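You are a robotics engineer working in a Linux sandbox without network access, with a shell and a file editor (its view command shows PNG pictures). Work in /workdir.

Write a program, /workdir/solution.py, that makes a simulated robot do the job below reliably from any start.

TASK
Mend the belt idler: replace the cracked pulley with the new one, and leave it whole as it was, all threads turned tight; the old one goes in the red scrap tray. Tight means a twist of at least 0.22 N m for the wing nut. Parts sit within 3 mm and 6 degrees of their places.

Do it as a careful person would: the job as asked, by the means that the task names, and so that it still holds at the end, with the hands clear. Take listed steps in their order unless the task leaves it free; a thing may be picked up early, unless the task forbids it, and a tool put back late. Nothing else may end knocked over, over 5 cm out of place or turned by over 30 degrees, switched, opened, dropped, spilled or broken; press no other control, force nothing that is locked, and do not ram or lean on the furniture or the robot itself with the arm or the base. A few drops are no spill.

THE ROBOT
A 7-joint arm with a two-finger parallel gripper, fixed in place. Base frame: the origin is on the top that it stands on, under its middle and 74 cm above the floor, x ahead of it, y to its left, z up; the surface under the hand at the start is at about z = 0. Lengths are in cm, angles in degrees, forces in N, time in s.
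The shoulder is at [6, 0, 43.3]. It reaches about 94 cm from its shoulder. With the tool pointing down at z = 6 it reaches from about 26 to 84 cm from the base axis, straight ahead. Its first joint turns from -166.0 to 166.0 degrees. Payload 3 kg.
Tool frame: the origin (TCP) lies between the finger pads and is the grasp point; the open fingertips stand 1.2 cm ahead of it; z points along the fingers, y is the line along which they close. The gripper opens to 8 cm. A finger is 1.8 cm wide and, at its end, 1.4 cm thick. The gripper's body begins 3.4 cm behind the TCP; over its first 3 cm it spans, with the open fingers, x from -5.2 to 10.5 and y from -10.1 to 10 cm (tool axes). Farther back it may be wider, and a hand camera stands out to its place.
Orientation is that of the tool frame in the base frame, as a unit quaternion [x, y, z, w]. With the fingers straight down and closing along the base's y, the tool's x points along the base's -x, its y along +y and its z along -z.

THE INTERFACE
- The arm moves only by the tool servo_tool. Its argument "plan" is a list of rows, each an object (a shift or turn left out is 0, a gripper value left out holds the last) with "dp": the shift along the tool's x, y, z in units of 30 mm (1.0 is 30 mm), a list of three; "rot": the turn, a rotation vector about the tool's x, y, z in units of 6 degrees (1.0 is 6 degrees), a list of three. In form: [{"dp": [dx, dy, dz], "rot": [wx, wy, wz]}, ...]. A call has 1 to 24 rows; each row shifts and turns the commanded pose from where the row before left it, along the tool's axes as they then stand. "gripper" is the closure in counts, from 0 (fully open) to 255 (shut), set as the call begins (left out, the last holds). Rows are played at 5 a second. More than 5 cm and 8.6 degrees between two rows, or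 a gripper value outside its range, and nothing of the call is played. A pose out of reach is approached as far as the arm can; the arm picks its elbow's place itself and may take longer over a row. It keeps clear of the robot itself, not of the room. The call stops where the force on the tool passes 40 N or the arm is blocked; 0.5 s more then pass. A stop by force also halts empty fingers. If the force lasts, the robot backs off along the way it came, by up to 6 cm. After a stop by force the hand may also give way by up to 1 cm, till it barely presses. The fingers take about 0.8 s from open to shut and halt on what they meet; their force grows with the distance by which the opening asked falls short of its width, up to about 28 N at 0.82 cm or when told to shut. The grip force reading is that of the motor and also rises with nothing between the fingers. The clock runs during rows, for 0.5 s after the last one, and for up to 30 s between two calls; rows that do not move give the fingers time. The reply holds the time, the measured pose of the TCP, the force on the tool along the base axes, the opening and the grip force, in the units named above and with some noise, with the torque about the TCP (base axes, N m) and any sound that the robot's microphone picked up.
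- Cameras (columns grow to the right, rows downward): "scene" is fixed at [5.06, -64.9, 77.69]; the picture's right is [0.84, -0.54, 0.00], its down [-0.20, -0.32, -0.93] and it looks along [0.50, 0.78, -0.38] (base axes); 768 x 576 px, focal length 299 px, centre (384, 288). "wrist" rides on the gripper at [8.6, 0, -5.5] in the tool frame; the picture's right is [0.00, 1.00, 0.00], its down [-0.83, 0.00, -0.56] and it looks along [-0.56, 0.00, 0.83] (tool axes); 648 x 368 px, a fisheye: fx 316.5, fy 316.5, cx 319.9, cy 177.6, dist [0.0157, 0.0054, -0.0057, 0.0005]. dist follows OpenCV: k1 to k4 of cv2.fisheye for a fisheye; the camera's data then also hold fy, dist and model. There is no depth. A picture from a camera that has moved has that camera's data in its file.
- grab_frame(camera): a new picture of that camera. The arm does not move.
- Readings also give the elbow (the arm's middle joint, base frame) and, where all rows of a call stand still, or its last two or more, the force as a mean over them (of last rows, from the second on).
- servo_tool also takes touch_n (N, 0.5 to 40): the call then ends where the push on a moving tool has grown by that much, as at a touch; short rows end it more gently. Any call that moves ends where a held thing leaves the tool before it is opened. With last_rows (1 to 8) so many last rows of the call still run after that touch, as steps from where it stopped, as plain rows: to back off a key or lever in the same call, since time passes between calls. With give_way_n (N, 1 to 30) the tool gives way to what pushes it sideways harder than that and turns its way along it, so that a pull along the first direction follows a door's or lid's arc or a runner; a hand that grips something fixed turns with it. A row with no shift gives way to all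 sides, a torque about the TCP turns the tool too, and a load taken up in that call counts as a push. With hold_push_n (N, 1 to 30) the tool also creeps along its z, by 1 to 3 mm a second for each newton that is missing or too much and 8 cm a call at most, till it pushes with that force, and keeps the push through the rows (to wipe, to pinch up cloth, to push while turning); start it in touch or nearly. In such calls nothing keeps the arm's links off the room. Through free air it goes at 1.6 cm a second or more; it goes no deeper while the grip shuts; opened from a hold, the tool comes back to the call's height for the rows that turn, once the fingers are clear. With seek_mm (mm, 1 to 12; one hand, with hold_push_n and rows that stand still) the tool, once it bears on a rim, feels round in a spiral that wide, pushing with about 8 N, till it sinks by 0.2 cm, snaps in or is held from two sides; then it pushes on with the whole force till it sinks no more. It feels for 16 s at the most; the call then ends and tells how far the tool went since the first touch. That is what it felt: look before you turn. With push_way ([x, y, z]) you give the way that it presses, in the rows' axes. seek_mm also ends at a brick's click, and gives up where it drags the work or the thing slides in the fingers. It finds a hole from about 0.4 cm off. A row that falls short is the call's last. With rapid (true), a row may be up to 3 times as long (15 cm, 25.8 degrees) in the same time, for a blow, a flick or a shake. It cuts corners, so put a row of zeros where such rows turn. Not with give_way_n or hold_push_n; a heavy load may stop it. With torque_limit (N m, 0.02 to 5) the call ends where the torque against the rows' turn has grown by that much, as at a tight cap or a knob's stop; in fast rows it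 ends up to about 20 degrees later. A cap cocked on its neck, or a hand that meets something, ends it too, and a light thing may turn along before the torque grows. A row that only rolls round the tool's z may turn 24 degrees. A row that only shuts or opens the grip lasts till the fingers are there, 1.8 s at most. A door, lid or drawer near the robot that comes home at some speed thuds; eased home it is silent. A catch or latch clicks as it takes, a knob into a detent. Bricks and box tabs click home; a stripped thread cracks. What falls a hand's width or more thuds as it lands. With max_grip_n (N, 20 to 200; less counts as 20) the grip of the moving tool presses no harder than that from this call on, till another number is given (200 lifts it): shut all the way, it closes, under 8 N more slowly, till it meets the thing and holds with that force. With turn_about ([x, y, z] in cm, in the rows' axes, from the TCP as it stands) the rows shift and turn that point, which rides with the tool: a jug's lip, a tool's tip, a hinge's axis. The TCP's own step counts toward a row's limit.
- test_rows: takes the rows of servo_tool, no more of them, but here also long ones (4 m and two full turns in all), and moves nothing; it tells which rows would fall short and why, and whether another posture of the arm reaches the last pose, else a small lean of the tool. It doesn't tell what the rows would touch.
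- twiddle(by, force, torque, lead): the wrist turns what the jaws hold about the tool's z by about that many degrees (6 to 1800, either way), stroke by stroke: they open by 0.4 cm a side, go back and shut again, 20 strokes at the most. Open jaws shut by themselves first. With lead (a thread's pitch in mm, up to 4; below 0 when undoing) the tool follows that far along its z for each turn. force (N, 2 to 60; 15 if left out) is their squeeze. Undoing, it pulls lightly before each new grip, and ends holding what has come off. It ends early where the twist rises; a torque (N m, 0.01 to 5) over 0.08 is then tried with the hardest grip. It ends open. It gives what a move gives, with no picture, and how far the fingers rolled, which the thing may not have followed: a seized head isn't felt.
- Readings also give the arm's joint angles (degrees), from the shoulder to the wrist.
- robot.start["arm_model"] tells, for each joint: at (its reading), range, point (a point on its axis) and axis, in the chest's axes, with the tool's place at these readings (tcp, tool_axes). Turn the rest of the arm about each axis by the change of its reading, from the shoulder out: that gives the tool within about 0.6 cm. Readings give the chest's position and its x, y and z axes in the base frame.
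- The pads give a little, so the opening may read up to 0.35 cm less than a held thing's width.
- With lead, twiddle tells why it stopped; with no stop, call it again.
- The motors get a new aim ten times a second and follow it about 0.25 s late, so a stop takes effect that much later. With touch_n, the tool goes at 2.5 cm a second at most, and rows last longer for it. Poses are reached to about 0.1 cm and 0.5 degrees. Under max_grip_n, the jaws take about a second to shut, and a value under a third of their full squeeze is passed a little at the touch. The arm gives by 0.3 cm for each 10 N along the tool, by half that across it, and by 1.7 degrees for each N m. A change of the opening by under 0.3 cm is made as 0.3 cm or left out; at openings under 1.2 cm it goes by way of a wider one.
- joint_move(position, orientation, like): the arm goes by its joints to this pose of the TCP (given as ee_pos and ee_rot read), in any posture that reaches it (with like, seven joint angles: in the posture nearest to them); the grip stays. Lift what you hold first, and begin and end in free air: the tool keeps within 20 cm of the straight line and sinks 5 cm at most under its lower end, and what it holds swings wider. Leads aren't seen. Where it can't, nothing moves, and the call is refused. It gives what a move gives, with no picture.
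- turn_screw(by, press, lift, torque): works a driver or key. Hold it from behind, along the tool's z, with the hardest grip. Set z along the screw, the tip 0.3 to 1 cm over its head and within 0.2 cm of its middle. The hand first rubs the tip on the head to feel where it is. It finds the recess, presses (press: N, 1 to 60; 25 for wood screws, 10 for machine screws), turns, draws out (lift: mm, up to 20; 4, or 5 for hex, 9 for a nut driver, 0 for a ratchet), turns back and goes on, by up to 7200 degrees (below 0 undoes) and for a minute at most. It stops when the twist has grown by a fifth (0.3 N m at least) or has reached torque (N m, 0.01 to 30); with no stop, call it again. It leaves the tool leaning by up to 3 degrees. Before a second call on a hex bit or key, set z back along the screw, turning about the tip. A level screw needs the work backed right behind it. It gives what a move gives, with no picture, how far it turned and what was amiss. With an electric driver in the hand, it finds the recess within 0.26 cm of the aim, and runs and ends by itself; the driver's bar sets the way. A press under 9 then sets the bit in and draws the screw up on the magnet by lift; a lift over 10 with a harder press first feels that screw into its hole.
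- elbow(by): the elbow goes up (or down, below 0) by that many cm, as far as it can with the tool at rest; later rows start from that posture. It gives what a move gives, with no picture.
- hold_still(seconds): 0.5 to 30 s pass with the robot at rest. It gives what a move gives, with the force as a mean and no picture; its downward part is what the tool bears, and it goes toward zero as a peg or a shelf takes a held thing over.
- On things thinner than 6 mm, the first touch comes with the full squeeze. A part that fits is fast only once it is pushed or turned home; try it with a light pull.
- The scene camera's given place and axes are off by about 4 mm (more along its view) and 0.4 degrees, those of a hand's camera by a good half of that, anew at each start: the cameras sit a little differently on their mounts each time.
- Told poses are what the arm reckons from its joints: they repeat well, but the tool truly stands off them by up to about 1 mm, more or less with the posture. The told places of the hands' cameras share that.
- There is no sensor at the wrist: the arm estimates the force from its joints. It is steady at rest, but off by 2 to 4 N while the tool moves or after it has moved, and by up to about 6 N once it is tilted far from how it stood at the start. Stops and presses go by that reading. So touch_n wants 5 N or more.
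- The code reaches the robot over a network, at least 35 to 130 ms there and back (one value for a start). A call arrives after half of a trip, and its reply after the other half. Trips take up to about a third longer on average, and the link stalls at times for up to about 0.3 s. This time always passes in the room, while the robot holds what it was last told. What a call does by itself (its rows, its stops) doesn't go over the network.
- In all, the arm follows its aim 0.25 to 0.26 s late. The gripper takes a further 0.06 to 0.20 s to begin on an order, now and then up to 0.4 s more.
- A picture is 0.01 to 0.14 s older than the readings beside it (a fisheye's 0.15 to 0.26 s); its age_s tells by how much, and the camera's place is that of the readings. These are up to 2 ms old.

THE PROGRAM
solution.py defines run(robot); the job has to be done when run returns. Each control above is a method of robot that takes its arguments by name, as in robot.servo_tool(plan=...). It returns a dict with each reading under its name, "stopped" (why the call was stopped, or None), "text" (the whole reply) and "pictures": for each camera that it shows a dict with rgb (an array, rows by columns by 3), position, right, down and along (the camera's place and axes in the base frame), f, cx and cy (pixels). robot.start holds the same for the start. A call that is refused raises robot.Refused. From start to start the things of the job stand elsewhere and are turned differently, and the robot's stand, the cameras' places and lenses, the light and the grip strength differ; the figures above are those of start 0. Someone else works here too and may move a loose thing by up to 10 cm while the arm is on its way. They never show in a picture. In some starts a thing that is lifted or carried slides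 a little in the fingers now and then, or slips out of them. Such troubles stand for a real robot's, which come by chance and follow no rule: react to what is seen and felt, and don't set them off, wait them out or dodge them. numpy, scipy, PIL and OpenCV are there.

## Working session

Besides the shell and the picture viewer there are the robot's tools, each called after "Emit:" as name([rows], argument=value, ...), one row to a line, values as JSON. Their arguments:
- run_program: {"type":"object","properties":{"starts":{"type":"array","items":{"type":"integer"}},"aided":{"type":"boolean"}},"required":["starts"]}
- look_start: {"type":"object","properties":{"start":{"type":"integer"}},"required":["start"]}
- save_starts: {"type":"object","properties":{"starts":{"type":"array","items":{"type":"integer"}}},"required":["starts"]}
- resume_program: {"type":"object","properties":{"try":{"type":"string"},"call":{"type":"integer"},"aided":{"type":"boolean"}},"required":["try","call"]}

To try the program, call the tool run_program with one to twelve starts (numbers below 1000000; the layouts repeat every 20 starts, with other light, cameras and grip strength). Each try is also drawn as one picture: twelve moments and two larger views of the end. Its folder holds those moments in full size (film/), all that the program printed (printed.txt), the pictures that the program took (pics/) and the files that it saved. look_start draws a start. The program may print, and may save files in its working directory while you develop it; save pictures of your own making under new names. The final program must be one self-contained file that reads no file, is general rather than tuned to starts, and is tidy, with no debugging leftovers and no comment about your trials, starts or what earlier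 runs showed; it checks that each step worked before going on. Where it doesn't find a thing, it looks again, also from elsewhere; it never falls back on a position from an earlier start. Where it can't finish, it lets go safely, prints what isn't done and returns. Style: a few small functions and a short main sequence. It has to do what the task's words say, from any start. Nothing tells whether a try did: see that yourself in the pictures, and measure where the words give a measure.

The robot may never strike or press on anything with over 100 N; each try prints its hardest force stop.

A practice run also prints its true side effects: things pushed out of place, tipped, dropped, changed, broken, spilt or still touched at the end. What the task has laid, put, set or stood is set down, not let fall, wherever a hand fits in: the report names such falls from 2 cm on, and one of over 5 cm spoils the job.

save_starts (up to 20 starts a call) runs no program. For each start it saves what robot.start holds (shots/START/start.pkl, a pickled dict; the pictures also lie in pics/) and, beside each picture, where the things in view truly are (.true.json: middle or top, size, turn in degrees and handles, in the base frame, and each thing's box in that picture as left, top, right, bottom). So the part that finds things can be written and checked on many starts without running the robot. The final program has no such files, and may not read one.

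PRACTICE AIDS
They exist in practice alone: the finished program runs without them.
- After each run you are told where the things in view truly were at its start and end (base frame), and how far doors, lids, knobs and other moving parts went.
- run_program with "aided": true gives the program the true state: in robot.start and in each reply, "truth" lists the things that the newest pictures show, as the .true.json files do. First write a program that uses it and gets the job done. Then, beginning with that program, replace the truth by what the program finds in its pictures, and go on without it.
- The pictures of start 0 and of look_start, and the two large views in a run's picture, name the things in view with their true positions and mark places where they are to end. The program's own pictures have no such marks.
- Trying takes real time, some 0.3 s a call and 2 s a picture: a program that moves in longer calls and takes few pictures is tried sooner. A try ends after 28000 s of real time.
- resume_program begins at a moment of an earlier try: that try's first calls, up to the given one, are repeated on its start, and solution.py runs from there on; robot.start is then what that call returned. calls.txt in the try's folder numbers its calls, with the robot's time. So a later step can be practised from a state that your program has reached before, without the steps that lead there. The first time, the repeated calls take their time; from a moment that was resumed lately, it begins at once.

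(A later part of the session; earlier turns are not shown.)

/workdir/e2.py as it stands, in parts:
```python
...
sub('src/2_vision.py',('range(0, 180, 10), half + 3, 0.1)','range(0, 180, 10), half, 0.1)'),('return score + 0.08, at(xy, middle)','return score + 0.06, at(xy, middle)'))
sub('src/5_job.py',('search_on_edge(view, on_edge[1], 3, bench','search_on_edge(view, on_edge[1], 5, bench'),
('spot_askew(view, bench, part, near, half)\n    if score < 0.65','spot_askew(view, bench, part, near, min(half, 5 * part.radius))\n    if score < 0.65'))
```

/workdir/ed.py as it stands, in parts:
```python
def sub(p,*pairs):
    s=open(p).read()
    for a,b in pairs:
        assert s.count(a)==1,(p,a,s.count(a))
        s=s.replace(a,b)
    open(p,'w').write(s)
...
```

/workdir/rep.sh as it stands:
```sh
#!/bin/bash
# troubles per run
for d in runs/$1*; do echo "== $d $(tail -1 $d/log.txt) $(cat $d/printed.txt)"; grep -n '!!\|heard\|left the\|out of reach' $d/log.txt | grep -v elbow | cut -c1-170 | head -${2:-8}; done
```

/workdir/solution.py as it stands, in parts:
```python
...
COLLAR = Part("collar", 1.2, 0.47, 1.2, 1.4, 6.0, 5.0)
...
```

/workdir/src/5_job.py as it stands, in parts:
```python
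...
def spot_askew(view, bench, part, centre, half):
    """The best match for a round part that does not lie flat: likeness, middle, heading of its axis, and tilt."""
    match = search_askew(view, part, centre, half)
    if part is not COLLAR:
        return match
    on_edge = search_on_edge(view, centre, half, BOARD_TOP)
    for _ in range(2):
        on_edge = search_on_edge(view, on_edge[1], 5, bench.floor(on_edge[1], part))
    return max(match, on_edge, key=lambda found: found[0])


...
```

Emit:
run_program(starts=[903,905,918,907,909,911,900,916], aided=true)

```text
start 903: the program ran to its end; ended at 700 s after 432 calls; force stops 0; side effects: none; picture: runs/076_start903/film.png
truly, at the start (base frame, cm): new pulley middle [15.5, 29.0, 1.3], turned 85.0 degrees; spacer collar middle [21.6, 51.3, 6.6], turned 45.0 degrees; wing nut middle [21.6, 51.3, 8.4], turned 45.0 degrees; cracked pulley middle [21.6, 51.3, 4.7], turned 45.0 degrees; red scrap tray top [45.4, 58.0, 0.4], turned 68.0 degrees; scrap tray middle [45.4, 58.0, 1.8], turned 68.0 degrees
truly, at the end (base frame, cm): new pulley middle [21.6, 51.3, 4.7], turned -20.0 degrees; spacer collar middle [21.6, 51.3, 6.6], turned -162.0 degrees; wing nut middle [21.6, 51.3, 8.4], turned 60.0 degrees; cracked pulley middle [45.5, 58.2, 1.7], turned 15.0 degrees; red scrap tray top [45.4, 58.0, 0.4], turned 68.0 degrees; scrap tray middle [45.4, 58.0, 1.8], turned 68.0 degrees

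start 905: the program ran to its end; ended at 994 s after 616 calls; force stops 0; side effects: none; picture: runs/076_start905/film.png
truly, at the start (base frame, cm): new pulley middle [61.6, 34.7, 1.3], turned 173.0 degrees; spacer collar middle [51.5, 21.0, 6.6], turned 0.0 degrees; wing nut middle [51.5, 21.0, 8.4], turned 0.0 degrees; cracked pulley middle [51.5, 21.0, 4.7], turned 0.0 degrees; red scrap tray top [77.4, 35.0, 0.4], turned 7.0 degrees; ribbon reel middle [32.0, -11.0, 0.9], turned -9.0 degrees
truly, at the end (base frame, cm): new pulley middle [51.5, 21.0, 4.7], turned -51.0 degrees; spacer collar middle [51.5, 21.0, 6.6], turned -18.0 degrees; wing nut middle [51.5, 21.0, 8.4], turned -169.0 degrees; cracked pulley middle [76.9, 33.9, 1.7], turned 75.0 degrees; red scrap tray top [77.4, 35.0, 0.4], turned 7.0 degrees; scrap tray middle [77.4, 35.0, 1.8], turned 7.0 degrees; leaflet middle [58.0, 58.9, 13.3], turned -3.0 degrees; drum glide middle [96.7, 63.8, 1.2], turned 10.0 degrees; drum glide middle [102.0, 60.0, 1.2], turned 60.0 degrees; glide bin middle [102.0, 62.0, 2.3], turned 0.0 degrees

start 918: the program ran to its end; ended at 751 s after 487 calls; force stops 0; side effects: none; picture: runs/076_start918/film.png
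truly, at the start (base frame, cm): new pulley middle [33.8, 18.1, 1.3], turned -169.0 degrees; spacer collar middle [56.5, 26.0, 6.6], turned 0.0 degrees; wing nut middle [56.5, 26.0, 8.4], turned 0.0 degrees; cracked pulley middle [56.5, 26.0, 4.7], turned 0.0 degrees; red scrap tray top [76.4, 23.1, 0.4], turned 39.0 degrees; ribbon reel middle [37.0, -6.0, 0.9], turned -9.0 degrees
truly, at the end (base frame, cm): new pulley middle [56.5, 26.0, 4.7], turned 116.0 degrees; spacer collar middle [56.6, 25.9, 6.6], turned -97.0 degrees; wing nut middle [56.5, 26.0, 8.4], turned -42.0 degrees; cracked pulley middle [76.7, 23.0, 1.7], turned -15.0 degrees; red scrap tray top [76.4, 23.1, 0.4], turned 39.0 degrees; scrap tray middle [76.4, 23.1, 1.8], turned 39.0 degrees; leaflet middle [57.2, 54.4, 13.3], turned -14.0 degrees

start 907: the program ran to its end; ended at 667 s after 437 calls; force stops 0; side effects: none; picture: runs/076_start907/film.png
truly, at the start (base frame, cm): new pulley middle [62.0, 29.3, 1.3], turned -2.0 degrees; spacer collar middle [49.1, 12.4, 6.6], turned -135.0 degrees; wing nut middle [49.1, 12.4, 8.4], turned -135.0 degrees; cracked pulley middle [49.1, 12.4, 4.7], turned -135.0 degrees; red scrap tray top [40.4, -4.0, 0.4], turned -141.0 degrees; leaflet middle [68.2, -20.5, 13.3], turned -127.0 degrees; scrap tray middle [40.4, -4.0, 1.8], turned -141.0 degrees
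truly, at the end (base frame, cm): new pulley middle [49.1, 12.4, 4.7], turned -18.0 degrees; spacer collar middle [49.2, 12.4, 6.6], turned -152.0 degrees; wing nut middle [49.1, 12.4, 8.4], turned -123.0 degrees; cracked pulley middle [40.6, -4.3, 1.7], turned 165.0 degrees; red scrap tray top [40.4, -4.0, 0.4], turned -141.0 degrees; scrap tray middle [40.4, -4.0, 1.8], turned -141.0 degrees; leaflet middle [68.2, -20.5, 13.3], turned -127.0 degrees

start 909: the program ran to its end; ended at 732 s after 484 calls; force stops 0; side effects: none; picture: runs/076_start909/film.png
truly, at the start (base frame, cm): new pulley middle [51.2, 62.1, 1.3], turned -63.0 degrees; spacer collar middle [27.9, 33.6, 6.6], turned -135.0 degrees; wing nut middle [27.9, 33.6, 8.4], turned -135.0 degrees; cracked pulley middle [27.9, 33.6, 4.7], turned -135.0 degrees; red scrap tray top [7.0, 27.9, 0.4], turned -109.0 degrees; leaflet middle [49.0, 12.1, 13.3], turned -132.0 degrees
truly, at the end (base frame, cm): new pulley middle [28.0, 33.6, 4.7], turned -138.0 degrees; spacer collar middle [28.0, 33.7, 6.6], turned 132.0 degrees; wing nut middle [27.9, 33.6, 8.4], turned 15.0 degrees; cracked pulley middle [8.3, 30.0, 1.7], turned 105.0 degrees; red scrap tray top [7.0, 27.9, 0.4], turned -109.0 degrees; scrap tray middle [7.0, 27.9, 1.8], turned -109.0 degrees

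start 911: the program ran to its end; ended at 870 s after 584 calls; force stops 0; side effects: none; picture: runs/076_start911/film.png
truly, at the start (base frame, cm): new pulley middle [40.1, 9.5, 1.3], turned -177.0 degrees; spacer collar middle [35.7, 37.1, 6.6], turned 45.0 degrees; wing nut middle [35.7, 37.1, 8.4], turned 45.0 degrees; cracked pulley middle [35.7, 37.1, 4.7], turned 45.0 degrees; red scrap tray top [60.3, 55.3, 0.4], turned 15.0 degrees; leaflet middle [23.2, 63.9, 13.3], turned 58.0 degrees
truly, at the end (base frame, cm): new pulley middle [35.7, 37.2, 4.7], turned -146.0 degrees; spacer collar middle [35.8, 37.1, 6.6], turned -169.0 degrees; wing nut middle [35.7, 37.1, 8.4], turned -170.0 degrees; cracked pulley middle [60.4, 54.3, 1.7], turned 90.0 degrees; red scrap tray top [60.3, 55.3, 0.4], turned 15.0 degrees; scrap tray middle [60.3, 55.3, 1.8], turned 15.0 degrees; leaflet middle [23.2, 63.9, 13.3], turned 58.0 degrees

start 900: the program ran to its end; ended at 854 s after 555 calls; force stops 0; side effects: none; picture: runs/076_start900/film.png
truly, at the start (base frame, cm): new pulley middle [32.0, 9.5, 1.3], turned -173.0 degrees; spacer collar middle [56.5, 21.0, 6.6], turned 0.0 degrees; wing nut middle [56.5, 21.0, 8.4], turned 0.0 degrees; cracked pulley middle [56.5, 21.0, 4.7], turned 0.0 degrees; red scrap tray top [76.4, 12.1, 0.4], turned -24.0 degrees; leaflet middle [48.1, 53.8, 13.3], turned -5.0 degrees
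truly, at the end (base frame, cm): new pulley middle [56.5, 21.0, 4.7], turned 39.0 degrees; spacer collar middle [56.5, 20.9, 6.6], turned 147.0 degrees; wing nut middle [56.5, 21.0, 8.4], turned 3.0 degrees; cracked pulley middle [76.4, 12.3, 1.7], turned 35.0 degrees; red scrap tray top [76.4, 12.1, 0.4], turned -24.0 degrees; scrap tray middle [76.4, 12.1, 1.8], turned -24.0 degrees

start 916: the program ran to its end; ended at 746 s after 479 calls; force stops 0; side effects: none; picture: runs/076_start916/film.png
truly, at the start (base frame, cm): new pulley middle [28.7, -2.9, 1.3], turned 19.0 degrees; spacer collar middle [54.8, -18.0, 6.6], turned -45.0 degrees; wing nut middle [54.8, -18.0, 8.4], turned -45.0 degrees; cracked pulley middle [54.8, -18.0, 4.7], turned -45.0 degrees; red scrap tray top [68.8, -33.9, 0.4], turned -65.0 degrees; ribbon reel middle [18.4, -26.9, 0.9], turned -54.0 degrees
truly, at the end (base frame, cm): new pulley middle [54.8, -18.1, 4.7], turned -71.0 degrees; spacer collar middle [54.8, -18.1, 6.6], turned -121.0 degrees; wing nut middle [54.8, -18.0, 8.4], turned -35.0 degrees; cracked pulley middle [68.9, -33.9, 1.7], turned -15.0 degrees; red scrap tray top [68.8, -33.9, 0.4], turned -65.0 degrees; scrap tray middle [68.8, -33.9, 1.8], turned -65.0 degrees; leaflet middle [69.8, 4.2, 13.3], turned -24.0 degrees
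```

```bash
cd /workdir && bash rep.sh 076 10; grep -H "lay_flat\|search_on_edge" runs/076*/log.txt | cut -c1-170 | head -70
```

```text
== runs/076_start900 END 853.8 [-0.01  0.34  0.3  -0.15  0.11  0.07] 
114: . servo {} t 372.8 [41.01, 13.8, 6.82] F [-0.2, 0.0, -0.4] T -0.12 op 0.0 j3 0.7  ['stopped in row 7: the held thing left the tool; the commande']
115: !! put_on_stud Slip the new pulley slipped out of the fingers
126: . servo {} t 398.4 [53.09, 19.54, 11.46] F [-0.4, -0.9, -0.8] T -0.11 op 0.0 j3 -4.3  ['stopped in row 11: the held thing left the tool; the command']
127: !! put_on_stud Slip the new pulley slipped out of the fingers
153: !! DROP collar [54.58 18.06 10.99]
154: !! put_on_stud Slip the collar slipped out of the fingers
228: !! pick_up Trouble the wing nut has moved
== runs/076_start903 END 699.5 [ 0.23  0.11  0.2  -0.11  0.06 -0.01] 
74: !! DROP collar [28.87 59.46  6.18]
75: !! set_down Slip the collar slipped out of the fingers
112: !! pick_up Trouble the new pulley has moved
== runs/076_start905 END 994.3 [-0.08  0.19  0.27 -0.11  0.17  0.14] 
79: !! DROP collar [49.68 31.99  6.16]
80: !! set_down Slip the collar slipped out of the fingers
116: !! pick_up Trouble the new pulley has moved
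141: !! DROP collar [49.46 30.54  6.93]
142: !! put_on_stud Slip the collar slipped out of the fingers
305: !! find Lost the collar is not to be seen
370: !! pick_up Trouble something is in the way of the collar
381: !! pick_up Trouble something is in the way of the collar
418: !! DROP collar [51.15 36.1   6.19]
419: !! put_on_stud Slip the collar slipped out of the fingers
== runs/076_start907 END 667.1 [ 0.05  0.08 -0.05 -0.02  0.16  0.1 ] 
73: !! DROP collar [40.94 15.89  6.13]
74: !! set_down Slip the collar slipped out of the fingers
128: !! DROP collar [42.01 15.28  7.25]
129: !! put_on_stud Slip the collar slipped out of the fingers
== runs/076_start909 END 731.7 [ 0.03 -0.11  0.24  0.03  0.22  0.15] 
125: !! pick_up Trouble the collar has moved
136: !! DROP collar [27.92 41.4   7.06]
137: !! put_on_stud Slip the collar slipped out of the fingers
158: !! find Trouble the collar keeps falling over
== runs/076_start911 END 870.4 [ 0.26  0.27  0.15 -0.07  0.17  0.09] 
75: !! DROP collar [38.75 39.55 10.98]
76: !! set_down Slip the collar slipped out of the fingers
89: !! DROP collar [44.09 42.26  6.15]
90: !! set_down Slip the collar slipped out of the fingers
128: . servo {} t 388.0 [38.42, 19.97, 6.67] F [-0.4, -1.2, -1.2] T 0.06 op 0.0 j3 -1.8  ['stopped in row 7: the held thing left the tool; the commande']
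129: !! put_on_stud Slip the new pulley slipped out of the fingers
154: !! DROP collar [43.46 42.38  6.17]
155: !! put_on_stud Slip the collar slipped out of the fingers
190: . servo {} t 536.0 [37.93, 34.44, 10.95] F [-0.9, 0.9, 0.8] T 0.01 op 0.0 j3 -16.6  ['stopped in row 8: the held thing left the tool; the commande']
191: !! put_on_stud Slip the wing nut slipped out of the fingers
== runs/076_start916 END 746.1 [ 0.02 -0.2   0.01  0.05  0.18  0.1 ] 
73: !! DROP collar [ 54.21 -22.4   10.93]
74: !! set_down Slip the collar slipped out of the fingers
86: !! DROP collar [ 52.37 -27.31   6.1 ]
87: !! set_down Slip the collar slipped out of the fingers
138: !! pick_up Trouble the collar has moved
163: !! DROP collar [ 54.12 -19.77  10.9 ]
164: !! put_on_stud Slip the collar slipped out of the fingers
== runs/076_start918 END 750.5 [ 0.15  0.08 -0.24 -0.    0.07  0.02] 
124: !! DROP collar [53.22 20.31  8.54]
125: !! put_on_stud Slip the collar slipped out of the fingers
138: !! DROP collar [54.06 21.59 10.34]
139: !! put_on_stud Slip the collar slipped out of the fingers
151: !! DROP collar [55.71 24.12 11.01]
152: !! put_on_stud Slip the collar slipped out of the fingers
runs/076_start900/log.txt: > lay_flat(collar,v34,[56.51, 21.01, 6.0],14) #349
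runs/076_start900/log.txt:  = search_on_edge(v34,[56.51, 21.01, 6.0],6.00,1.80) -> (0.73,[61.21, 20.01, 3.0],90,90)
runs/076_start900/log.txt:  = search_on_edge(v34,[61.21, 20.01, 3.0],5,1.80) -> (0.71,[61.31, 20.01, 3.0],90,90)
runs/076_start900/log.txt:  = search_on_edge(v34,[61.31, 20.01, 3.0],5,1.80) -> (0.71,[61.31, 20.01, 3.0],90,90)
runs/076_start900/log.txt: = lay_flat -> False
runs/076_start900/log.txt: = search_on_edge(v35,[56.51, 21.01, 6.0],20,1.80) -> (0.62,[58.21, 20.41, 3.0],40,90)
runs/076_start900/log.txt: = search_on_edge(v35,[58.21, 20.41, 3.0],5,5.90) -> (0.60,[58.61, 20.91, 7.1],0,90)
runs/076_start900/log.txt: = search_on_edge(v35,[58.61, 20.91, 7.1],5,5.90) -> (0.61,[58.61, 20.91, 7.1],170,90)
runs/076_start903/log.txt: > lay_flat(new pulley,v24,[15.48, 29.12, 0.0],14) #219
runs/076_start903/log.txt: = lay_flat -> False
runs/076_start905/log.txt: > lay_flat(collar,v29,[50.02, 27.8, 0.0],14) #279
runs/076_start905/log.txt:  = search_on_edge(v29,[50.02, 27.8, 0.0],6.00,1.80) -> (0.13,[44.02, 33.7, 3.0],130,90)
runs/076_start905/log.txt:  = search_on_edge(v29,[44.02, 33.7, 3.0],5,0) -> (0.29,[43.92, 36.0, 1.2],170,90)
runs/076_start905/log.txt:  = search_on_edge(v29,[43.92, 36.0, 1.2],5,0) -> (0.29,[43.82, 36.1, 1.2],160,90)
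runs/076_start905/log.txt: = lay_flat -> False
runs/076_start905/log.txt: > lay_flat(collar,v30,[51.45, 21.01],14) #284
runs/076_start905/log.txt:  = search_on_edge(v30,[51.45, 21.01],6.00,1.80) -> (0.12,[53.45, 21.11, 3.0],90,90)
runs/076_start905/log.txt:  = search_on_edge(v30,[53.45, 21.11, 3.0],5,5.90) -> (0.12,[51.85, 20.81, 7.1],130,90)
runs/076_start905/log.txt:  = search_on_edge(v30,[51.85, 20.81, 7.1],5,5.90) -> (0.12,[52.05, 20.81, 7.1],130,90)
runs/076_start905/log.txt: = lay_flat -> False
runs/076_start905/log.txt: = search_on_edge(v31,[50.02, 27.8, 0.0],20,1.80) -> (0.57,[51.12, 45.8, 3.0],110,90)
runs/076_start905/log.txt: = search_on_edge(v31,[51.12, 45.8, 3.0],5,0) -> (0.63,[51.12, 47.0, 1.2],100,90)
runs/076_start905/log.txt: = search_on_edge(v31,[51.12, 47.0, 1.2],5,0) -> (0.64,[51.12, 47.0, 1.2],100,90)
runs/076_start905/log.txt: = search_on_edge(v32,[50.02, 27.8, 0.0],20,1.80) -> (0.60,[51.12, 45.8, 3.0],110,90)
runs/076_start905/log.txt: = search_on_edge(v32,[51.12, 45.8, 3.0],5,0) -> (0.70,[51.02, 47.0, 1.2],100,90)
runs/076_start905/log.txt: = search_on_edge(v32,[51.02, 47.0, 1.2],5,0) -> (0.71,[51.02, 47.0, 1.2],100,90)
runs/076_start905/log.txt: = search_on_edge(v33,[50.02, 27.8, 0.0],20,1.80) -> (0.61,[50.82, 46.0, 3.0],90,90)
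runs/076_start905/log.txt: = search_on_edge(v33,[50.82, 46.0, 3.0],5,0) -> (0.72,[50.92, 47.1, 1.2],100,90)
runs/076_start905/log.txt: = search_on_edge(v33,[50.92, 47.1, 1.2],5,0) -> (0.73,[51.02, 47.1, 1.2],110,90)
runs/076_start905/log.txt: = search_on_edge(v34,[50.02, 27.8, 0.0],20,1.80) -> (0.31,[37.52, 21.3, 3.0],10,90)
runs/076_start905/log.txt: = search_on_edge(v34,[37.52, 21.3, 3.0],5,1.80) -> (0.29,[37.22, 21.2, 3.0],0,90)
runs/076_start905/log.txt: = search_on_edge(v34,[37.22, 21.2, 3.0],5,1.80) -> (0.29,[37.22, 21.2, 3.0],0,90)
runs/076_start905/log.txt: = search_on_edge(v35,[50.02, 27.8, 0.0],20,1.80) -> (0.30,[46.12, 25.4, 3.0],150,90)
runs/076_start905/log.txt: = search_on_edge(v35,[46.12, 25.4, 3.0],5,1.80) -> (0.30,[45.72, 25.3, 3.0],70,90)
runs/076_start905/log.txt: = search_on_edge(v35,[45.72, 25.3, 3.0],5,1.80) -> (0.30,[45.72, 25.3, 3.0],70,90)
runs/076_start905/log.txt: = search_on_edge(v36,[50.02, 27.8, 0.0],20,1.80) -> (0.30,[54.12, 28.4, 3.0],50,90)
runs/076_start905/log.txt: = search_on_edge(v36,[54.12, 28.4, 3.0],5,0) -> (0.30,[54.22, 29.4, 1.2],50,90)
runs/076_start905/log.txt: = search_on_edge(v36,[54.22, 29.4, 1.2],5,0) -> (0.30,[54.62, 29.4, 1.2],140,90)
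runs/076_start905/log.txt: = search_on_edge(v37,[50.02, 27.8, 0.0],20,1.80) -> (0.78,[50.12, 46.9, 3.0],100,90)
runs/076_start905/log.txt: = search_on_edge(v37,[50.12, 46.9, 3.0],5,0) -> (0.77,[51.02, 47.4, 1.2],20,90)
runs/076_start905/log.txt: = search_on_edge(v37,[51.02, 47.4, 1.2],5,0) -> (0.79,[51.02, 47.4, 1.2],20,90)
runs/076_start905/log.txt: = search_on_edge(v38,[50.02, 27.8, 0.0],20,1.80) -> (0.24,[49.82, 46.6, 3.0],30,90)
runs/076_start905/log.txt: = search_on_edge(v38,[49.82, 46.6, 3.0],5,0) -> (0.23,[44.82, 49.8, 1.2],100,90)
runs/076_start905/log.txt: = search_on_edge(v38,[44.82, 49.8, 1.2],5,0) -> (0.51,[44.42, 49.9, 1.2],110,90)
runs/076_start905/log.txt: = search_on_edge(v39,[50.02, 27.8, 0.0],20,1.80) -> (0.79,[50.02, 46.9, 3.0],110,90)
runs/076_start905/log.txt: = search_on_edge(v39,[50.02, 46.9, 3.0],5,0) -> (0.78,[50.82, 47.3, 1.2],10,90)
runs/076_start905/log.txt: = search_on_edge(v39,[50.82, 47.3, 1.2],5,0) -> (0.79,[50.82, 47.3, 1.2],10,90)
runs/076_start905/log.txt: = search_on_edge(v40,[50.02, 27.8, 0.0],20,1.80) -> (0.22,[46.22, 21.6, 3.0],160,90)
runs/076_start905/log.txt: = search_on_edge(v40,[46.22, 21.6, 3.0],5,1.80) -> (0.21,[46.22, 21.7, 3.0],160,90)
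runs/076_start905/log.txt: = search_on_edge(v40,[46.22, 21.7, 3.0],5,1.80) -> (0.21,[46.22, 21.7, 3.0],160,90)
runs/076_start905/log.txt: = search_on_edge(v41,[50.02, 27.8, 0.0],20,1.80) -> (0.19,[47.72, 13.0, 3.0],60,90)
runs/076_start905/log.txt: = search_on_edge(v41,[47.72, 13.0, 3.0],5,0) -> (0.21,[47.42, 13.8, 1.2],40,90)
runs/076_start905/log.txt: = search_on_edge(v41,[47.42, 13.8, 1.2],5,0) -> (0.22,[47.42, 13.8, 1.2],40,90)
runs/076_start905/log.txt: = search_on_edge(v42,[50.02, 27.8, 0.0],20,1.80) -> (0.22,[50.72, 40.4, 3.0],20,90)
runs/076_start905/log.txt: = search_on_edge(v42,[50.72, 40.4, 3.0],5,0) -> (0.21,[50.72, 43.1, 1.2],30,90)
runs/076_start905/log.txt: = search_on_edge(v42,[50.72, 43.1, 1.2],5,0) -> (0.21,[50.72, 43.1, 1.2],30,90)
runs/076_start905/log.txt: = search_on_edge(v43,[50.02, 27.8, 0.0],20,1.80) -> (0.06,[30.02, 7.8, 3.0],0,90)
runs/076_start905/log.txt: = search_on_edge(v43,[30.02, 7.8, 3.0],5,0) -> (0.20,[29.42, 9.7, 1.2],0,90)
runs/076_start905/log.txt: = search_on_edge(v43,[29.42, 9.7, 1.2],5,0) -> (0.20,[29.72, 6.4, 1.2],0,90)
runs/076_start905/log.txt: = search_on_edge(v44,[50.02, 27.8, 0.0],20,1.80) -> (0.29,[48.22, 47.5, 3.0],50,90)
runs/076_start905/log.txt: = search_on_edge(v44,[48.22, 47.5, 3.0],5,0) -> (0.39,[50.92, 46.9, 1.2],90,90)
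runs/076_start905/log.txt: = search_on_edge(v44,[50.92, 46.9, 1.2],5,0) -> (0.38,[50.92, 46.9, 1.2],90,90)
runs/076_start905/log.txt: = search_on_edge(v45,[50.02, 27.8, 0.0],20,1.80) -> (0.20,[49.12, 47.2, 3.0],70,90)
runs/076_start905/log.txt: = search_on_edge(v45,[49.12, 47.2, 3.0],5,0) -> (0.52,[50.62, 47.8, 1.2],100,90)
runs/076_start905/log.txt: = search_on_edge(v45,[50.62, 47.8, 1.2],5,0) -> (0.52,[50.62, 47.8, 1.2],100,90)
runs/076_start905/log.txt: > lay_flat(collar,v46,[50.02, 27.8, 0.0],14) #340
runs/076_start905/log.txt:  = search_on_edge(v46,[50.02, 27.8, 0.0],6.00,1.80) -> (0.18,[56.02, 30.1, 3.0],10,90)
runs/076_start905/log.txt:  = search_on_edge(v46,[56.02, 30.1, 3.0],5,0) -> (0.29,[57.12, 30.7, 1.2],0,90)
runs/076_start905/log.txt:  = search_on_edge(v46,[57.12, 30.7, 1.2],5,0) -> (0.29,[57.12, 30.7, 1.2],0,90)
runs/076_start905/log.txt: = lay_flat -> False
```

```bash
cd /workdir && sed -n 153,200p runs/076_start900/log.txt | grep -v "match_shape\|joint" | cut -c1-190; echo; sed -n 300,418p runs/076_start905/log.txt | grep -v "match_shape\|joint" | cut -c1-190; echo; sed -n 136,175p runs/076_start909/log.txt | grep -v "match_shape\|joint" | cut -c1-190
```

```text
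 !! DROP collar [54.58 18.06 10.99]
 !! put_on_stud Slip the collar slipped out of the fingers
> find(collar) #315
 = spot_on_stud(v32,collar) -> None
 = search(v32,collar,[56.52, 21.0, 5.9],14,0) -> (0.53,[59.18, 18.11, 0.0])
 = search(v32,collar,[56.52, 21.0, 5.9],14,1.80) -> (0.51,[58.08, 18.72, 1.8])
 = search(v32,collar,[56.51, 21.01],2.70,5.90) -> (0.90,[55.46, 19.29, 5.9])
= find -> ([55.46, 19.29, 5.9],v32)
> pick_up(collar,[55.46, 19.29, 5.9],v32) #320
 = best_pose(collar,([55.46, 19.29, 5.9]),5.00,((0,0,0.00))) -> [55.46, 19.29, 7.3, 60.0, 15.0]
 = search(v33,collar,[55.46, 19.29, 5.9],1.50,5.90) -> (0.84,[55.49, 19.18, 5.9])
 . servo {'gripper': 255} t 494.7 [55.05, 18.57, 7.17] F [-9.8, -13.3, 6.5] T -0.13 op 2.24 j3 -12.9  []
> put_on_stud() #336
 . servo {'touch_n': 7} t 503.6 [56.53, 21.04, 9.53] F [-1.0, -0.2, 0.6] T 0.06 op 2.2 j3 -14.7  ['stopped in row 13: the force on the tool changed by as much ']
 . servo {'hold_push_n': 10, 'seek_mm': 5} t 520.8 [57.09, 20.94, 7.36] F [-0.4, -0.9, 2.7] T 0.04 op 2.13 j3 -13.1  ['the tool went since the first touch: [0.56, -0.12, -2.19]', 'stopped in
> find(collar) #343
 = spot_on_stud(v34,collar) -> None
 = search(v34,collar,[56.51, 21.01, 6.0],14,0) -> (0.53,[63.54, 20.91, 0.0])
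 = search(v34,collar,[56.51, 21.01, 6.0],14,1.80) -> (0.50,[61.93, 20.91, 1.8])
 = search(v34,collar,[56.51, 21.01],2.70,5.90) -> (0.76,[58.27, 20.93, 5.9])
 > lay_flat(collar,v34,[56.51, 21.01, 6.0],14) #349
  = search_askew(v34,collar,[56.51, 21.01, 6.0],6.00) -> (0.54,[65.27, 20.85, -0.2],179.32,105.56)
  = search_on_edge(v34,[56.51, 21.01, 6.0],6.00,1.80) -> (0.73,[61.21, 20.01, 3.0],90,90)
  = search_on_edge(v34,[61.21, 20.01, 3.0],5,1.80) -> (0.71,[61.31, 20.01, 3.0],90,90)
  = search_on_edge(v34,[61.31, 20.01, 3.0],5,1.80) -> (0.71,[61.31, 20.01, 3.0],90,90)
  = best_pose(collar,([61.31, 20.01, 1.9]),5.00,((90,0,-30.00))) -> [61.31, 20.01, 3.3, 165.0, -15.0]
  . servo {'gripper': 255} t 550.6 [61.34, 19.99, 3.31] F [0.7, 0.2, -0.5] T -0.04 op 0.0 j3 23.9  []
 = lay_flat -> False
 . elbow {'by': 20} t 555.9 [61.31, 20.07, 12.45] F [-0.2, -1.3, -0.7] T -0.1 op 5.04 j3 10.5  ['out of reach, approached as far as the arm can: row 1']
 = search_askew(v35,collar,[56.51, 21.01, 6.0],20) -> (0.83,[58.79, 20.9, 2.14],-151.76,11.95)
 = search_on_edge(v35,[56.51, 21.01, 6.0],20,1.80) -> (0.62,[58.21, 20.41, 3.0],40,90)
 = search_on_edge(v35,[58.21, 20.41, 3.0],5,5.90) -> (0.60,[58.61, 20.91, 7.1],0,90)
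 = search_on_edge(v35,[58.61, 20.91, 7.1],5,5.90) -> (0.61,[58.61, 20.91, 7.1],170,90)
 = search(v35,collar,[56.46, 21.3, 41.7],45,0) -> (0.82,[58.73, 20.78, 0.0])
 = best_pose(collar,([58.79, 20.9, 2.14]),5.00,((0,0,0.00))) -> [58.79, 20.9, 3.54, 180.0, -15.0]
 = search(v36,collar,[58.79, 20.9, 2.14],3,0) -> (0.11,[58.0, 21.07, 0.0])
 = search(v36,collar,[58.79, 20.9, 2.14],3,1.80) -> (0.34,[55.88, 20.86, 1.8])
 = search(v36,collar,[56.51, 21.01],2.70,5.90) -> (0.87,[58.49, 20.91, 5.9])
= find -> ([58.49, 20.91, 5.9],v36)
> pick_up(collar,[58.49, 20.91, 5.9],v36) #378

 = search_on_edge(v45,[49.12, 47.2, 3.0],5,0) -> (0.52,[50.62, 47.8, 1.2],100,90)
 = search_on_edge(v45,[50.62, 47.8, 1.2],5,0) -> (0.52,[50.62, 47.8, 1.2],100,90)
 = search(v45,collar,[12.42, 47.78, 41.7],45,0) -> (0.04,[12.91, 69.36, 0.0])
 !! find Lost the collar is not to be seen
> find(collar) #333
 = best_pose(collar,([50.02, 27.8, 0.0]),5.00,((0,0,0.00))) -> [50.02, 27.8, 1.4, 90.0, 30.0]
 = search(v46,collar,[50.02, 27.8, 0.0],14,0) -> (0.26,[51.79, 20.34, 0.0])
 = search(v46,collar,[50.02, 27.8, 0.0],14,1.80) -> (0.21,[51.69, 20.56, 1.8])
 > lay_flat(collar,v46,[50.02, 27.8, 0.0],14) #340
  = search_askew(v46,collar,[50.02, 27.8, 0.0],6.00) -> (0.19,[44.94, 23.11, 2.4],-125.42,42.85)
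  = search_on_edge(v46,[50.02, 27.8, 0.0],6.00,1.80) -> (0.18,[56.02, 30.1, 3.0],10,90)
  = search_on_edge(v46,[56.02, 30.1, 3.0],5,0) -> (0.29,[57.12, 30.7, 1.2],0,90)
  = search_on_edge(v46,[57.12, 30.7, 1.2],5,0) -> (0.29,[57.12, 30.7, 1.2],0,90)
 = lay_flat -> False
 = spot_on_stud(v47,collar) -> None
 = search(v47,collar,[51.45, 21.01],14,0) -> (0.19,[52.42, 8.61, 0.0])
 = search(v47,collar,[51.45, 21.01],14,1.80) -> (0.18,[48.49, 17.71, 1.8])
 = search(v47,collar,[51.45, 21.01],2.70,5.90) -> (0.13,[50.93, 20.31, 5.9])
 > lay_flat(collar,v47,[51.45, 21.01],14) #345
  = search_askew(v47,collar,[51.45, 21.01],6.00) -> (0.21,[47.05, 17.05, -0.21],166.59,37.65)
  = search_on_edge(v47,[51.45, 21.01],6.00,1.80) -> (0.17,[54.15, 20.31, 3.0],90,90)
  = search_on_edge(v47,[54.15, 20.31, 3.0],5,1.80) -> (0.18,[54.85, 20.31, 3.0],80,90)
  = search_on_edge(v47,[54.85, 20.31, 3.0],5,1.80) -> (0.18,[54.85, 20.31, 3.0],90,90)
 = lay_flat -> False
 = search_askew(v48,collar,[50.02, 27.8, 0.0],20) -> (0.85,[51.08, 47.87, -1.1],134.07,5.61)
 = search_on_edge(v48,[50.02, 27.8, 0.0],20,1.80) -> (0.57,[51.32, 45.8, 3.0],120,90)
 = search_on_edge(v48,[51.32, 45.8, 3.0],5,0) -> (0.63,[51.12, 47.0, 1.2],100,90)
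 = search_on_edge(v48,[51.12, 47.0, 1.2],5,0) -> (0.64,[51.22, 47.5, 1.2],50,90)
 = search(v48,collar,[50.09, 28.06, 41.77],45,0) -> (0.27,[77.74, 34.55, 0.0])
 = search_askew(v49,collar,[50.02, 27.8, 0.0],20) -> (0.82,[51.23, 48.27, -0.99],-132.02,35.17)
 = search_on_edge(v49,[50.02, 27.8, 0.0],20,1.80) -> (0.60,[50.92, 45.9, 3.0],90,90)
 = search_on_edge(v49,[50.92, 45.9, 3.0],5,0) -> (0.70,[51.02, 47.1, 1.2],100,90)
 = search_on_edge(v49,[51.02, 47.1, 1.2],5,0) -> (0.70,[50.92, 47.1, 1.2],80,90)
 = search(v49,collar,[49.9, 27.95, 41.7],45,0) -> (0.28,[51.7, 20.09, 0.0])
 = search_askew(v50,collar,[50.02, 27.8, 0.0],20) -> (0.84,[51.14, 45.67, 4.44],-152.85,38.96)
 = search_on_edge(v50,[50.02, 27.8, 0.0],20,1.80) -> (0.61,[50.92, 45.9, 3.0],90,90)
 = search_on_edge(v50,[50.92, 45.9, 3.0],5,0) -> (0.72,[50.92, 47.1, 1.2],100,90)
 = search_on_edge(v50,[50.92, 47.1, 1.2],5,0) -> (0.73,[50.92, 47.1, 1.2],100,90)
 = search(v50,collar,[50.23, 27.94, 41.75],45,0) -> (0.29,[51.57, 20.06, 0.0])
 = best_pose(collar,([51.14, 45.67, 4.44]),5.00,((0,0,0.00))) -> [51.14, 45.67, 5.84, 90.0, -15.0]
 = search(v51,collar,[51.14, 45.67, 4.44],3,0) -> (0.74,[50.87, 47.42, 0.0])
 = search(v51,collar,[51.14, 45.67, 4.44],3,1.80) -> (0.73,[50.92, 46.02, 1.8])
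= find -> ([50.87, 47.42, 0.0],v51)
> pick_up(collar,[50.87, 47.42, 0.0],v51) #364
 = best_pose(collar,([50.87, 47.42, 0.0]),5.00,((0,0,0.00))) -> [50.87, 47.42, 1.4, 90.0, -15.0]
 = search(v52,collar,[50.87, 47.42, 0.0],1.50,0.00) -> (0.85,[50.89, 47.3, 0.0])
 . servo {'touch_n': 7} t 609.7 [50.92, 47.26, 2.3] F [0.5, -1.2, 0.3] T -0.02 op 4.97 j3 11.8  ['stopped in row 4: the force on the tool changed by as much a']
 . servo {'touch_n': 7} t 610.9 [50.92, 47.28, 2.29] F [0.9, -1.7, 1.3] T 0.15 op 4.99 j3 12.1  ['stopped in row 3: the force on the tool changed by as much a']
 !! pick_up Trouble something is in the way of the collar
> find(collar) #379
 = best_pose(collar,([50.87, 47.42, 0.0]),5.00,((0,0,0.00))) -> [50.87, 47.42, 1.4, 90.0, -15.0]
 = search(v53,collar,[50.87, 47.42, 0.0],14,0) -> (0.89,[50.92, 47.36, 0.0])
 = search(v53,collar,[50.87, 47.42, 0.0],14,1.80) -> (0.74,[50.92, 46.33, 1.8])
= find -> ([50.92, 47.36, 0.0],v53)
> pick_up(collar,[50.92, 47.36, 0.0],v53) #386
 = best_pose(collar,([50.92, 47.36, 0.0]),5.00,((0,0,0.00))) -> [50.92, 47.36, 1.4, 90.0, -15.0]
 = search(v54,collar,[50.92, 47.36, 0.0],1.50,0.00) -> (0.88,[50.93, 47.37, 0.0])
 . servo {'touch_n': 7} t 638.4 [50.91, 47.38, 2.34] F [1.0, -2.7, 1.9] T 0.04 op 4.99 j3 12.5  ['stopped in row 5: the force on the tool changed by as much a']
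 . servo {'touch_n': 7} t 639.8 [50.89, 47.37, 2.07] F [0.5, -2.0, 0.3] T -0.04 op 4.99 j3 12.5  ['stopped in row 4: the force on the tool changed by as much a']
 !! pick_up Trouble something is in the way of the collar
> find(collar) #399
 = best_pose(collar,([50.92, 47.36, 0.0]),5.00,((0,0,0.00))) -> [50.92, 47.36, 1.4, 240.0, 30.0]
 = search(v55,collar,[50.92, 47.36, 0.0],14,0) -> (0.44,[50.85, 47.32, 0.0])
 = search(v55,collar,[50.92, 47.36, 0.0],14,1.80) -> (0.45,[51.0, 47.66, 1.8])
 > lay_flat(collar,v55,[50.92, 47.36, 0.0],14) #407
  = search_askew(v55,collar,[50.92, 47.36, 0.0],6.00) -> (0.88,[50.85, 47.7, 0.44],-86.89,43.65)
  = search_on_edge(v55,[50.92, 47.36, 0.0],6.00,1.80) -> (0.77,[51.12, 47.86, 3.0],80,90)
  = search_on_edge(v55,[51.12, 47.86, 3.0],5,0) -> (0.65,[51.02, 47.36, 1.2],90,90)
  = search_on_edge(v55,[51.02, 47.36, 1.2],5,0) -> (0.65,[50.92, 47.36, 1.2],90,90)
  = best_pose(collar,([50.85, 47.7, 0.0]),5.00,((-86.89,0,-14.55))) -> [50.85, 47.7, 1.4, 240.0, 30.0]
  . servo {'touch_n': 7} t 674.9 [50.79, 47.74, 5.27] F [-0.3, -3.2, 0.7] T 0.09 op 4.99 j3 -1.4  ['stopped in row 4: the force on the tool changed by as much a']
  . servo {'touch_n': 7} t 676.2 [50.77, 47.74, 5.2] F [1.0, -2.6, -1.9] T -0.18 op 4.99 j3 -1.8  ['stopped in row 4: the force on the tool changed by as much a']
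 = lay_flat -> False
 . elbow {'by': 20} t 680.2 [50.77, 47.8, 12.49] F [0.2, -1.4, -0.2] T 0.22 op 4.99 j3 19.7  ['out of reach, approached as far as the arm can: row 1']
 = search_askew(v56,collar,[50.92, 47.36, 0.0],20) -> (0.90,[51.35, 47.4, -1.05],113.98,23.68)
 = search_on_edge(v56,[50.92, 47.36, 0.0],20,1.80) -> (0.70,[50.92, 47.46, 3.0],40,90)
 = search_on_edge(v56,[50.92, 47.46, 3.0],5,0) -> (0.65,[51.32, 47.76, 1.2],30,90)
 = search_on_edge(v56,[51.32, 47.76, 1.2],5,0) -> (0.65,[51.32, 47.76, 1.2],30,90)
 = search(v56,collar,[44.49, 40.86, 41.7],45,0) -> (0.84,[50.98, 47.36, 0.0])
 = best_pose(collar,([50.98, 47.36, 0.0]),5.00,((0,0,0.00))) -> [50.98, 47.36, 1.4, 90.0, 0.0]
 = search(v57,collar,[50.98, 47.36, 0.0],3,0) -> (0.93,[50.92, 47.51, 0.0])
 = search(v57,collar,[50.98, 47.36, 0.0],3,1.80) -> (0.87,[50.95, 46.83, 1.8])
= find -> ([50.92, 47.51, 0.0],v57)
> pick_up(collar,[50.92, 47.51, 0.0],v57) #435
 = best_pose(collar,([50.92, 47.51, 0.0]),5.00,((0,0,0.00))) -> [50.92, 47.51, 1.4, 90.0, 0.0]
 = search(v58,collar,[50.92, 47.51, 0.0],1.50,0.00) -> (0.93,[50.87, 47.52, 0.0])
 . servo {'gripper': 255} t 729.4 [50.86, 47.51, 1.41] F [1.4, -0.8, 0.1] T 0.02 op 2.3 j3 0.8  []
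> put_on_stud() #451
 !! DROP collar [51.15 36.1   6.19]

 !! DROP collar [27.92 41.4   7.06]
 !! put_on_stud Slip the collar slipped out of the fingers
> find(collar) #284
 = best_pose(collar,([27.91, 37.49, 1.8]),5.00,((0,0,0.00))) -> [27.91, 37.49, 3.2, 90.0, 0.0]
 = search(v29,collar,[27.91, 37.49, 1.8],14,0) -> (0.89,[28.05, 41.48, 0.0])
 = search(v29,collar,[27.91, 37.49, 1.8],14,1.80) -> (0.87,[28.04, 40.11, 1.8])
 = search(v29,collar,[27.91, 33.59],2.70,5.90) -> (0.15,[28.39, 35.96, 5.9])
 = search(v29,collar,[28.05, 41.48, 0.0],2.50,1.80) -> (0.88,[28.04, 40.11, 1.8])
 > lay_flat(collar,v29,[27.91, 37.49, 1.8],14) #290
  = search_askew(v29,collar,[27.91, 37.49, 1.8],6.00) -> (0.93,[28.03, 41.18, 1.09],-103.19,2.99)
  = search_on_edge(v29,[27.91, 37.49, 1.8],6.00,1.80) -> (0.85,[28.01, 39.99, 3.0],90,90)
  = search_on_edge(v29,[28.01, 39.99, 3.0],5,1.80) -> (0.89,[28.01, 39.89, 3.0],90,90)
  = search_on_edge(v29,[28.01, 39.89, 3.0],5,1.80) -> (0.89,[28.01, 39.89, 3.0],90,90)
  = best_pose(collar,([28.03, 41.18, 1.8]),5.00,((-103.19,0,-1.00))) -> [28.03, 41.18, 3.2, 135.0, 15.0]
  . servo {'gripper': 255} t 444.4 [28.01, 41.17, 3.22] F [-1.0, -3.3, 0.6] T 0.26 op 2.31 j3 -0.1  []
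  > set_down(arr,((0,15.00,0.00))) #298
   = best_pose(collar,arr,3.61,((0,15.00,0.00))) -> [26.91, 50.59, 1.4, 135.0, 15.0]
   . servo {'touch_n': 7} t 455.4 [26.94, 50.61, 1.43] F [0.4, -2.5, 1.1] T -0.1 op 2.31 j3 5.9  ['stopped in row 3: the force on the tool changed by as much a']
 = lay_flat -> True
 !! find Trouble the collar keeps falling over
> find(collar) #305
 = best_pose(collar,([26.91, 50.59, 0.0]),5.00,((0,0,0.00))) -> [26.91, 50.59, 1.4, 135.0, 0.0]
 = search(v30,collar,[26.91, 50.59, 0.0],14,0) -> (0.91,[27.45, 50.09, 0.0])
 = search(v30,collar,[26.91, 50.59, 0.0],14,1.80) -> (0.68,[28.04, 49.49, 1.8])
= find -> ([27.45, 50.09, 0.0],v30)
> pick_up(collar,[27.45, 50.09, 0.0],v30) #312
 = best_pose(collar,([27.45, 50.09, 0.0]),5.00,((0,0,0.00))) -> [27.45, 50.09, 1.4, 135.0, 0.0]
 = search(v31,collar,[27.45, 50.09, 0.0],1.50,0.00) -> (0.90,[27.5, 50.04, 0.0])
 . servo {'gripper': 255} t 480.9 [27.51, 50.06, 1.39] F [-0.3, -2.7, 0.6] T 0.02 op 2.31 j3 11.0  []
> put_on_stud() #327
 . servo {'touch_n': 7} t 493.1 [27.94, 33.61, 9.58] F [0.2, -2.1, 0.6] T 0.08 op 2.31 j3 0.6  ['stopped in row 11: the force on the tool changed by as much ']
 . servo {'hold_push_n': 10, 'seek_mm': 5} t 496.6 [27.91, 33.62, 7.44] F [0.6, -1.3, 0.5] T 0.09 op 2.31 j3 0.2  ['the tool went since the first touch: [-0.03, -0.01, -2.16]', 'stopped in r
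> find(collar) #338
 = spot_on_stud(v32,collar) -> [27.91, 33.59, 6.0]
= find -> ([27.91, 33.59, 6.0],v32)
> find(wing nut) #344
 = best_pose(wing nut,([20.34, 43.48, 0.0]),5.80,((0,0,0.00))) -> [20.34, 43.48, 1.4, -30.0, 0.0]
```

```bash
cd /workdir && cat > e3.py <<'EOF'
from ed import *
sub('src/5_job.py',('''    if part is not COLLAR:
        return match
''','''    if part is not COLLAR or match[0] > 0.8:
        return match
'''))
EOF
python3 e3.py && bash mk.sh && awk 'length>120' solution.py; python3 -m pyflakes solution.py 2>&1 | head; grep -n "open(\|truth\|pickle\|print(" solution.py | grep -v "arm.open\|self.open\|def open"; grep -n "#" solution.py | grep -v "^.*# ------"
```

```text
1227 solution.py
python3.13: No module named pyflakes
1226:        print(f"Stopped: {trouble}. Not done: {'; '.join(name for name, *_ in steps)}.")
23:    core: float  # radius of the dark middle of its top
25:    hold: float  # height of the TCP above its foot in a grip
26:    seat: float  # height of its foot on the stud
27:    gap: float  # opening of the jaws that passes over it
28:    channel: int = 2  # the colour in which its middle stands out best
35:WING = np.array([(0.82, 1.38), (1.36, 2.27), (1.95, 2.3), (2.17, 1.49), (1.66, 0.61), (0.82, 0.39)])  # radius, height
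36:RESTS = ((90, 17), (90, -17), (117, 0))  # tilt and roll of a nut that has fallen over
39:THREAD_START = 7.95  # height of the nut's foot where the thread takes it
41:TWIST = 0.55  # N m; well over the 0.22 asked for, since the reading is rough
43:AXIS = np.array([6.0, 0.0])  # of the arm's first joint
44:EASY = (26, 76)  # distances from that axis at which the upright hand can turn freely
45:FOLDED = 38  # a raised hand that comes nearer to that axis puts the elbow out behind the robot
46:MAST = np.array([-17.0, 17.5])  # stands on the robot's base plate
48:             (135, -25, -75, 55, 0, 0, -45), (60, -10, 0, 125, 0, 65, -45)]  # joint angles
49:CAMERA = np.array([8.6, 0.0, -5.5])  # in the tool frame
50:SURE = 0.5  # likeness from which a part counts as seen
51:CELL = 0.5  # of the map of the bench
52:HOVER, FLIGHT = 12.5, 33  # heights of the TCP: for a close look, and clear of everything
804:    if part is NUT:  # screw heads, bores and lettering look much like its hub
```

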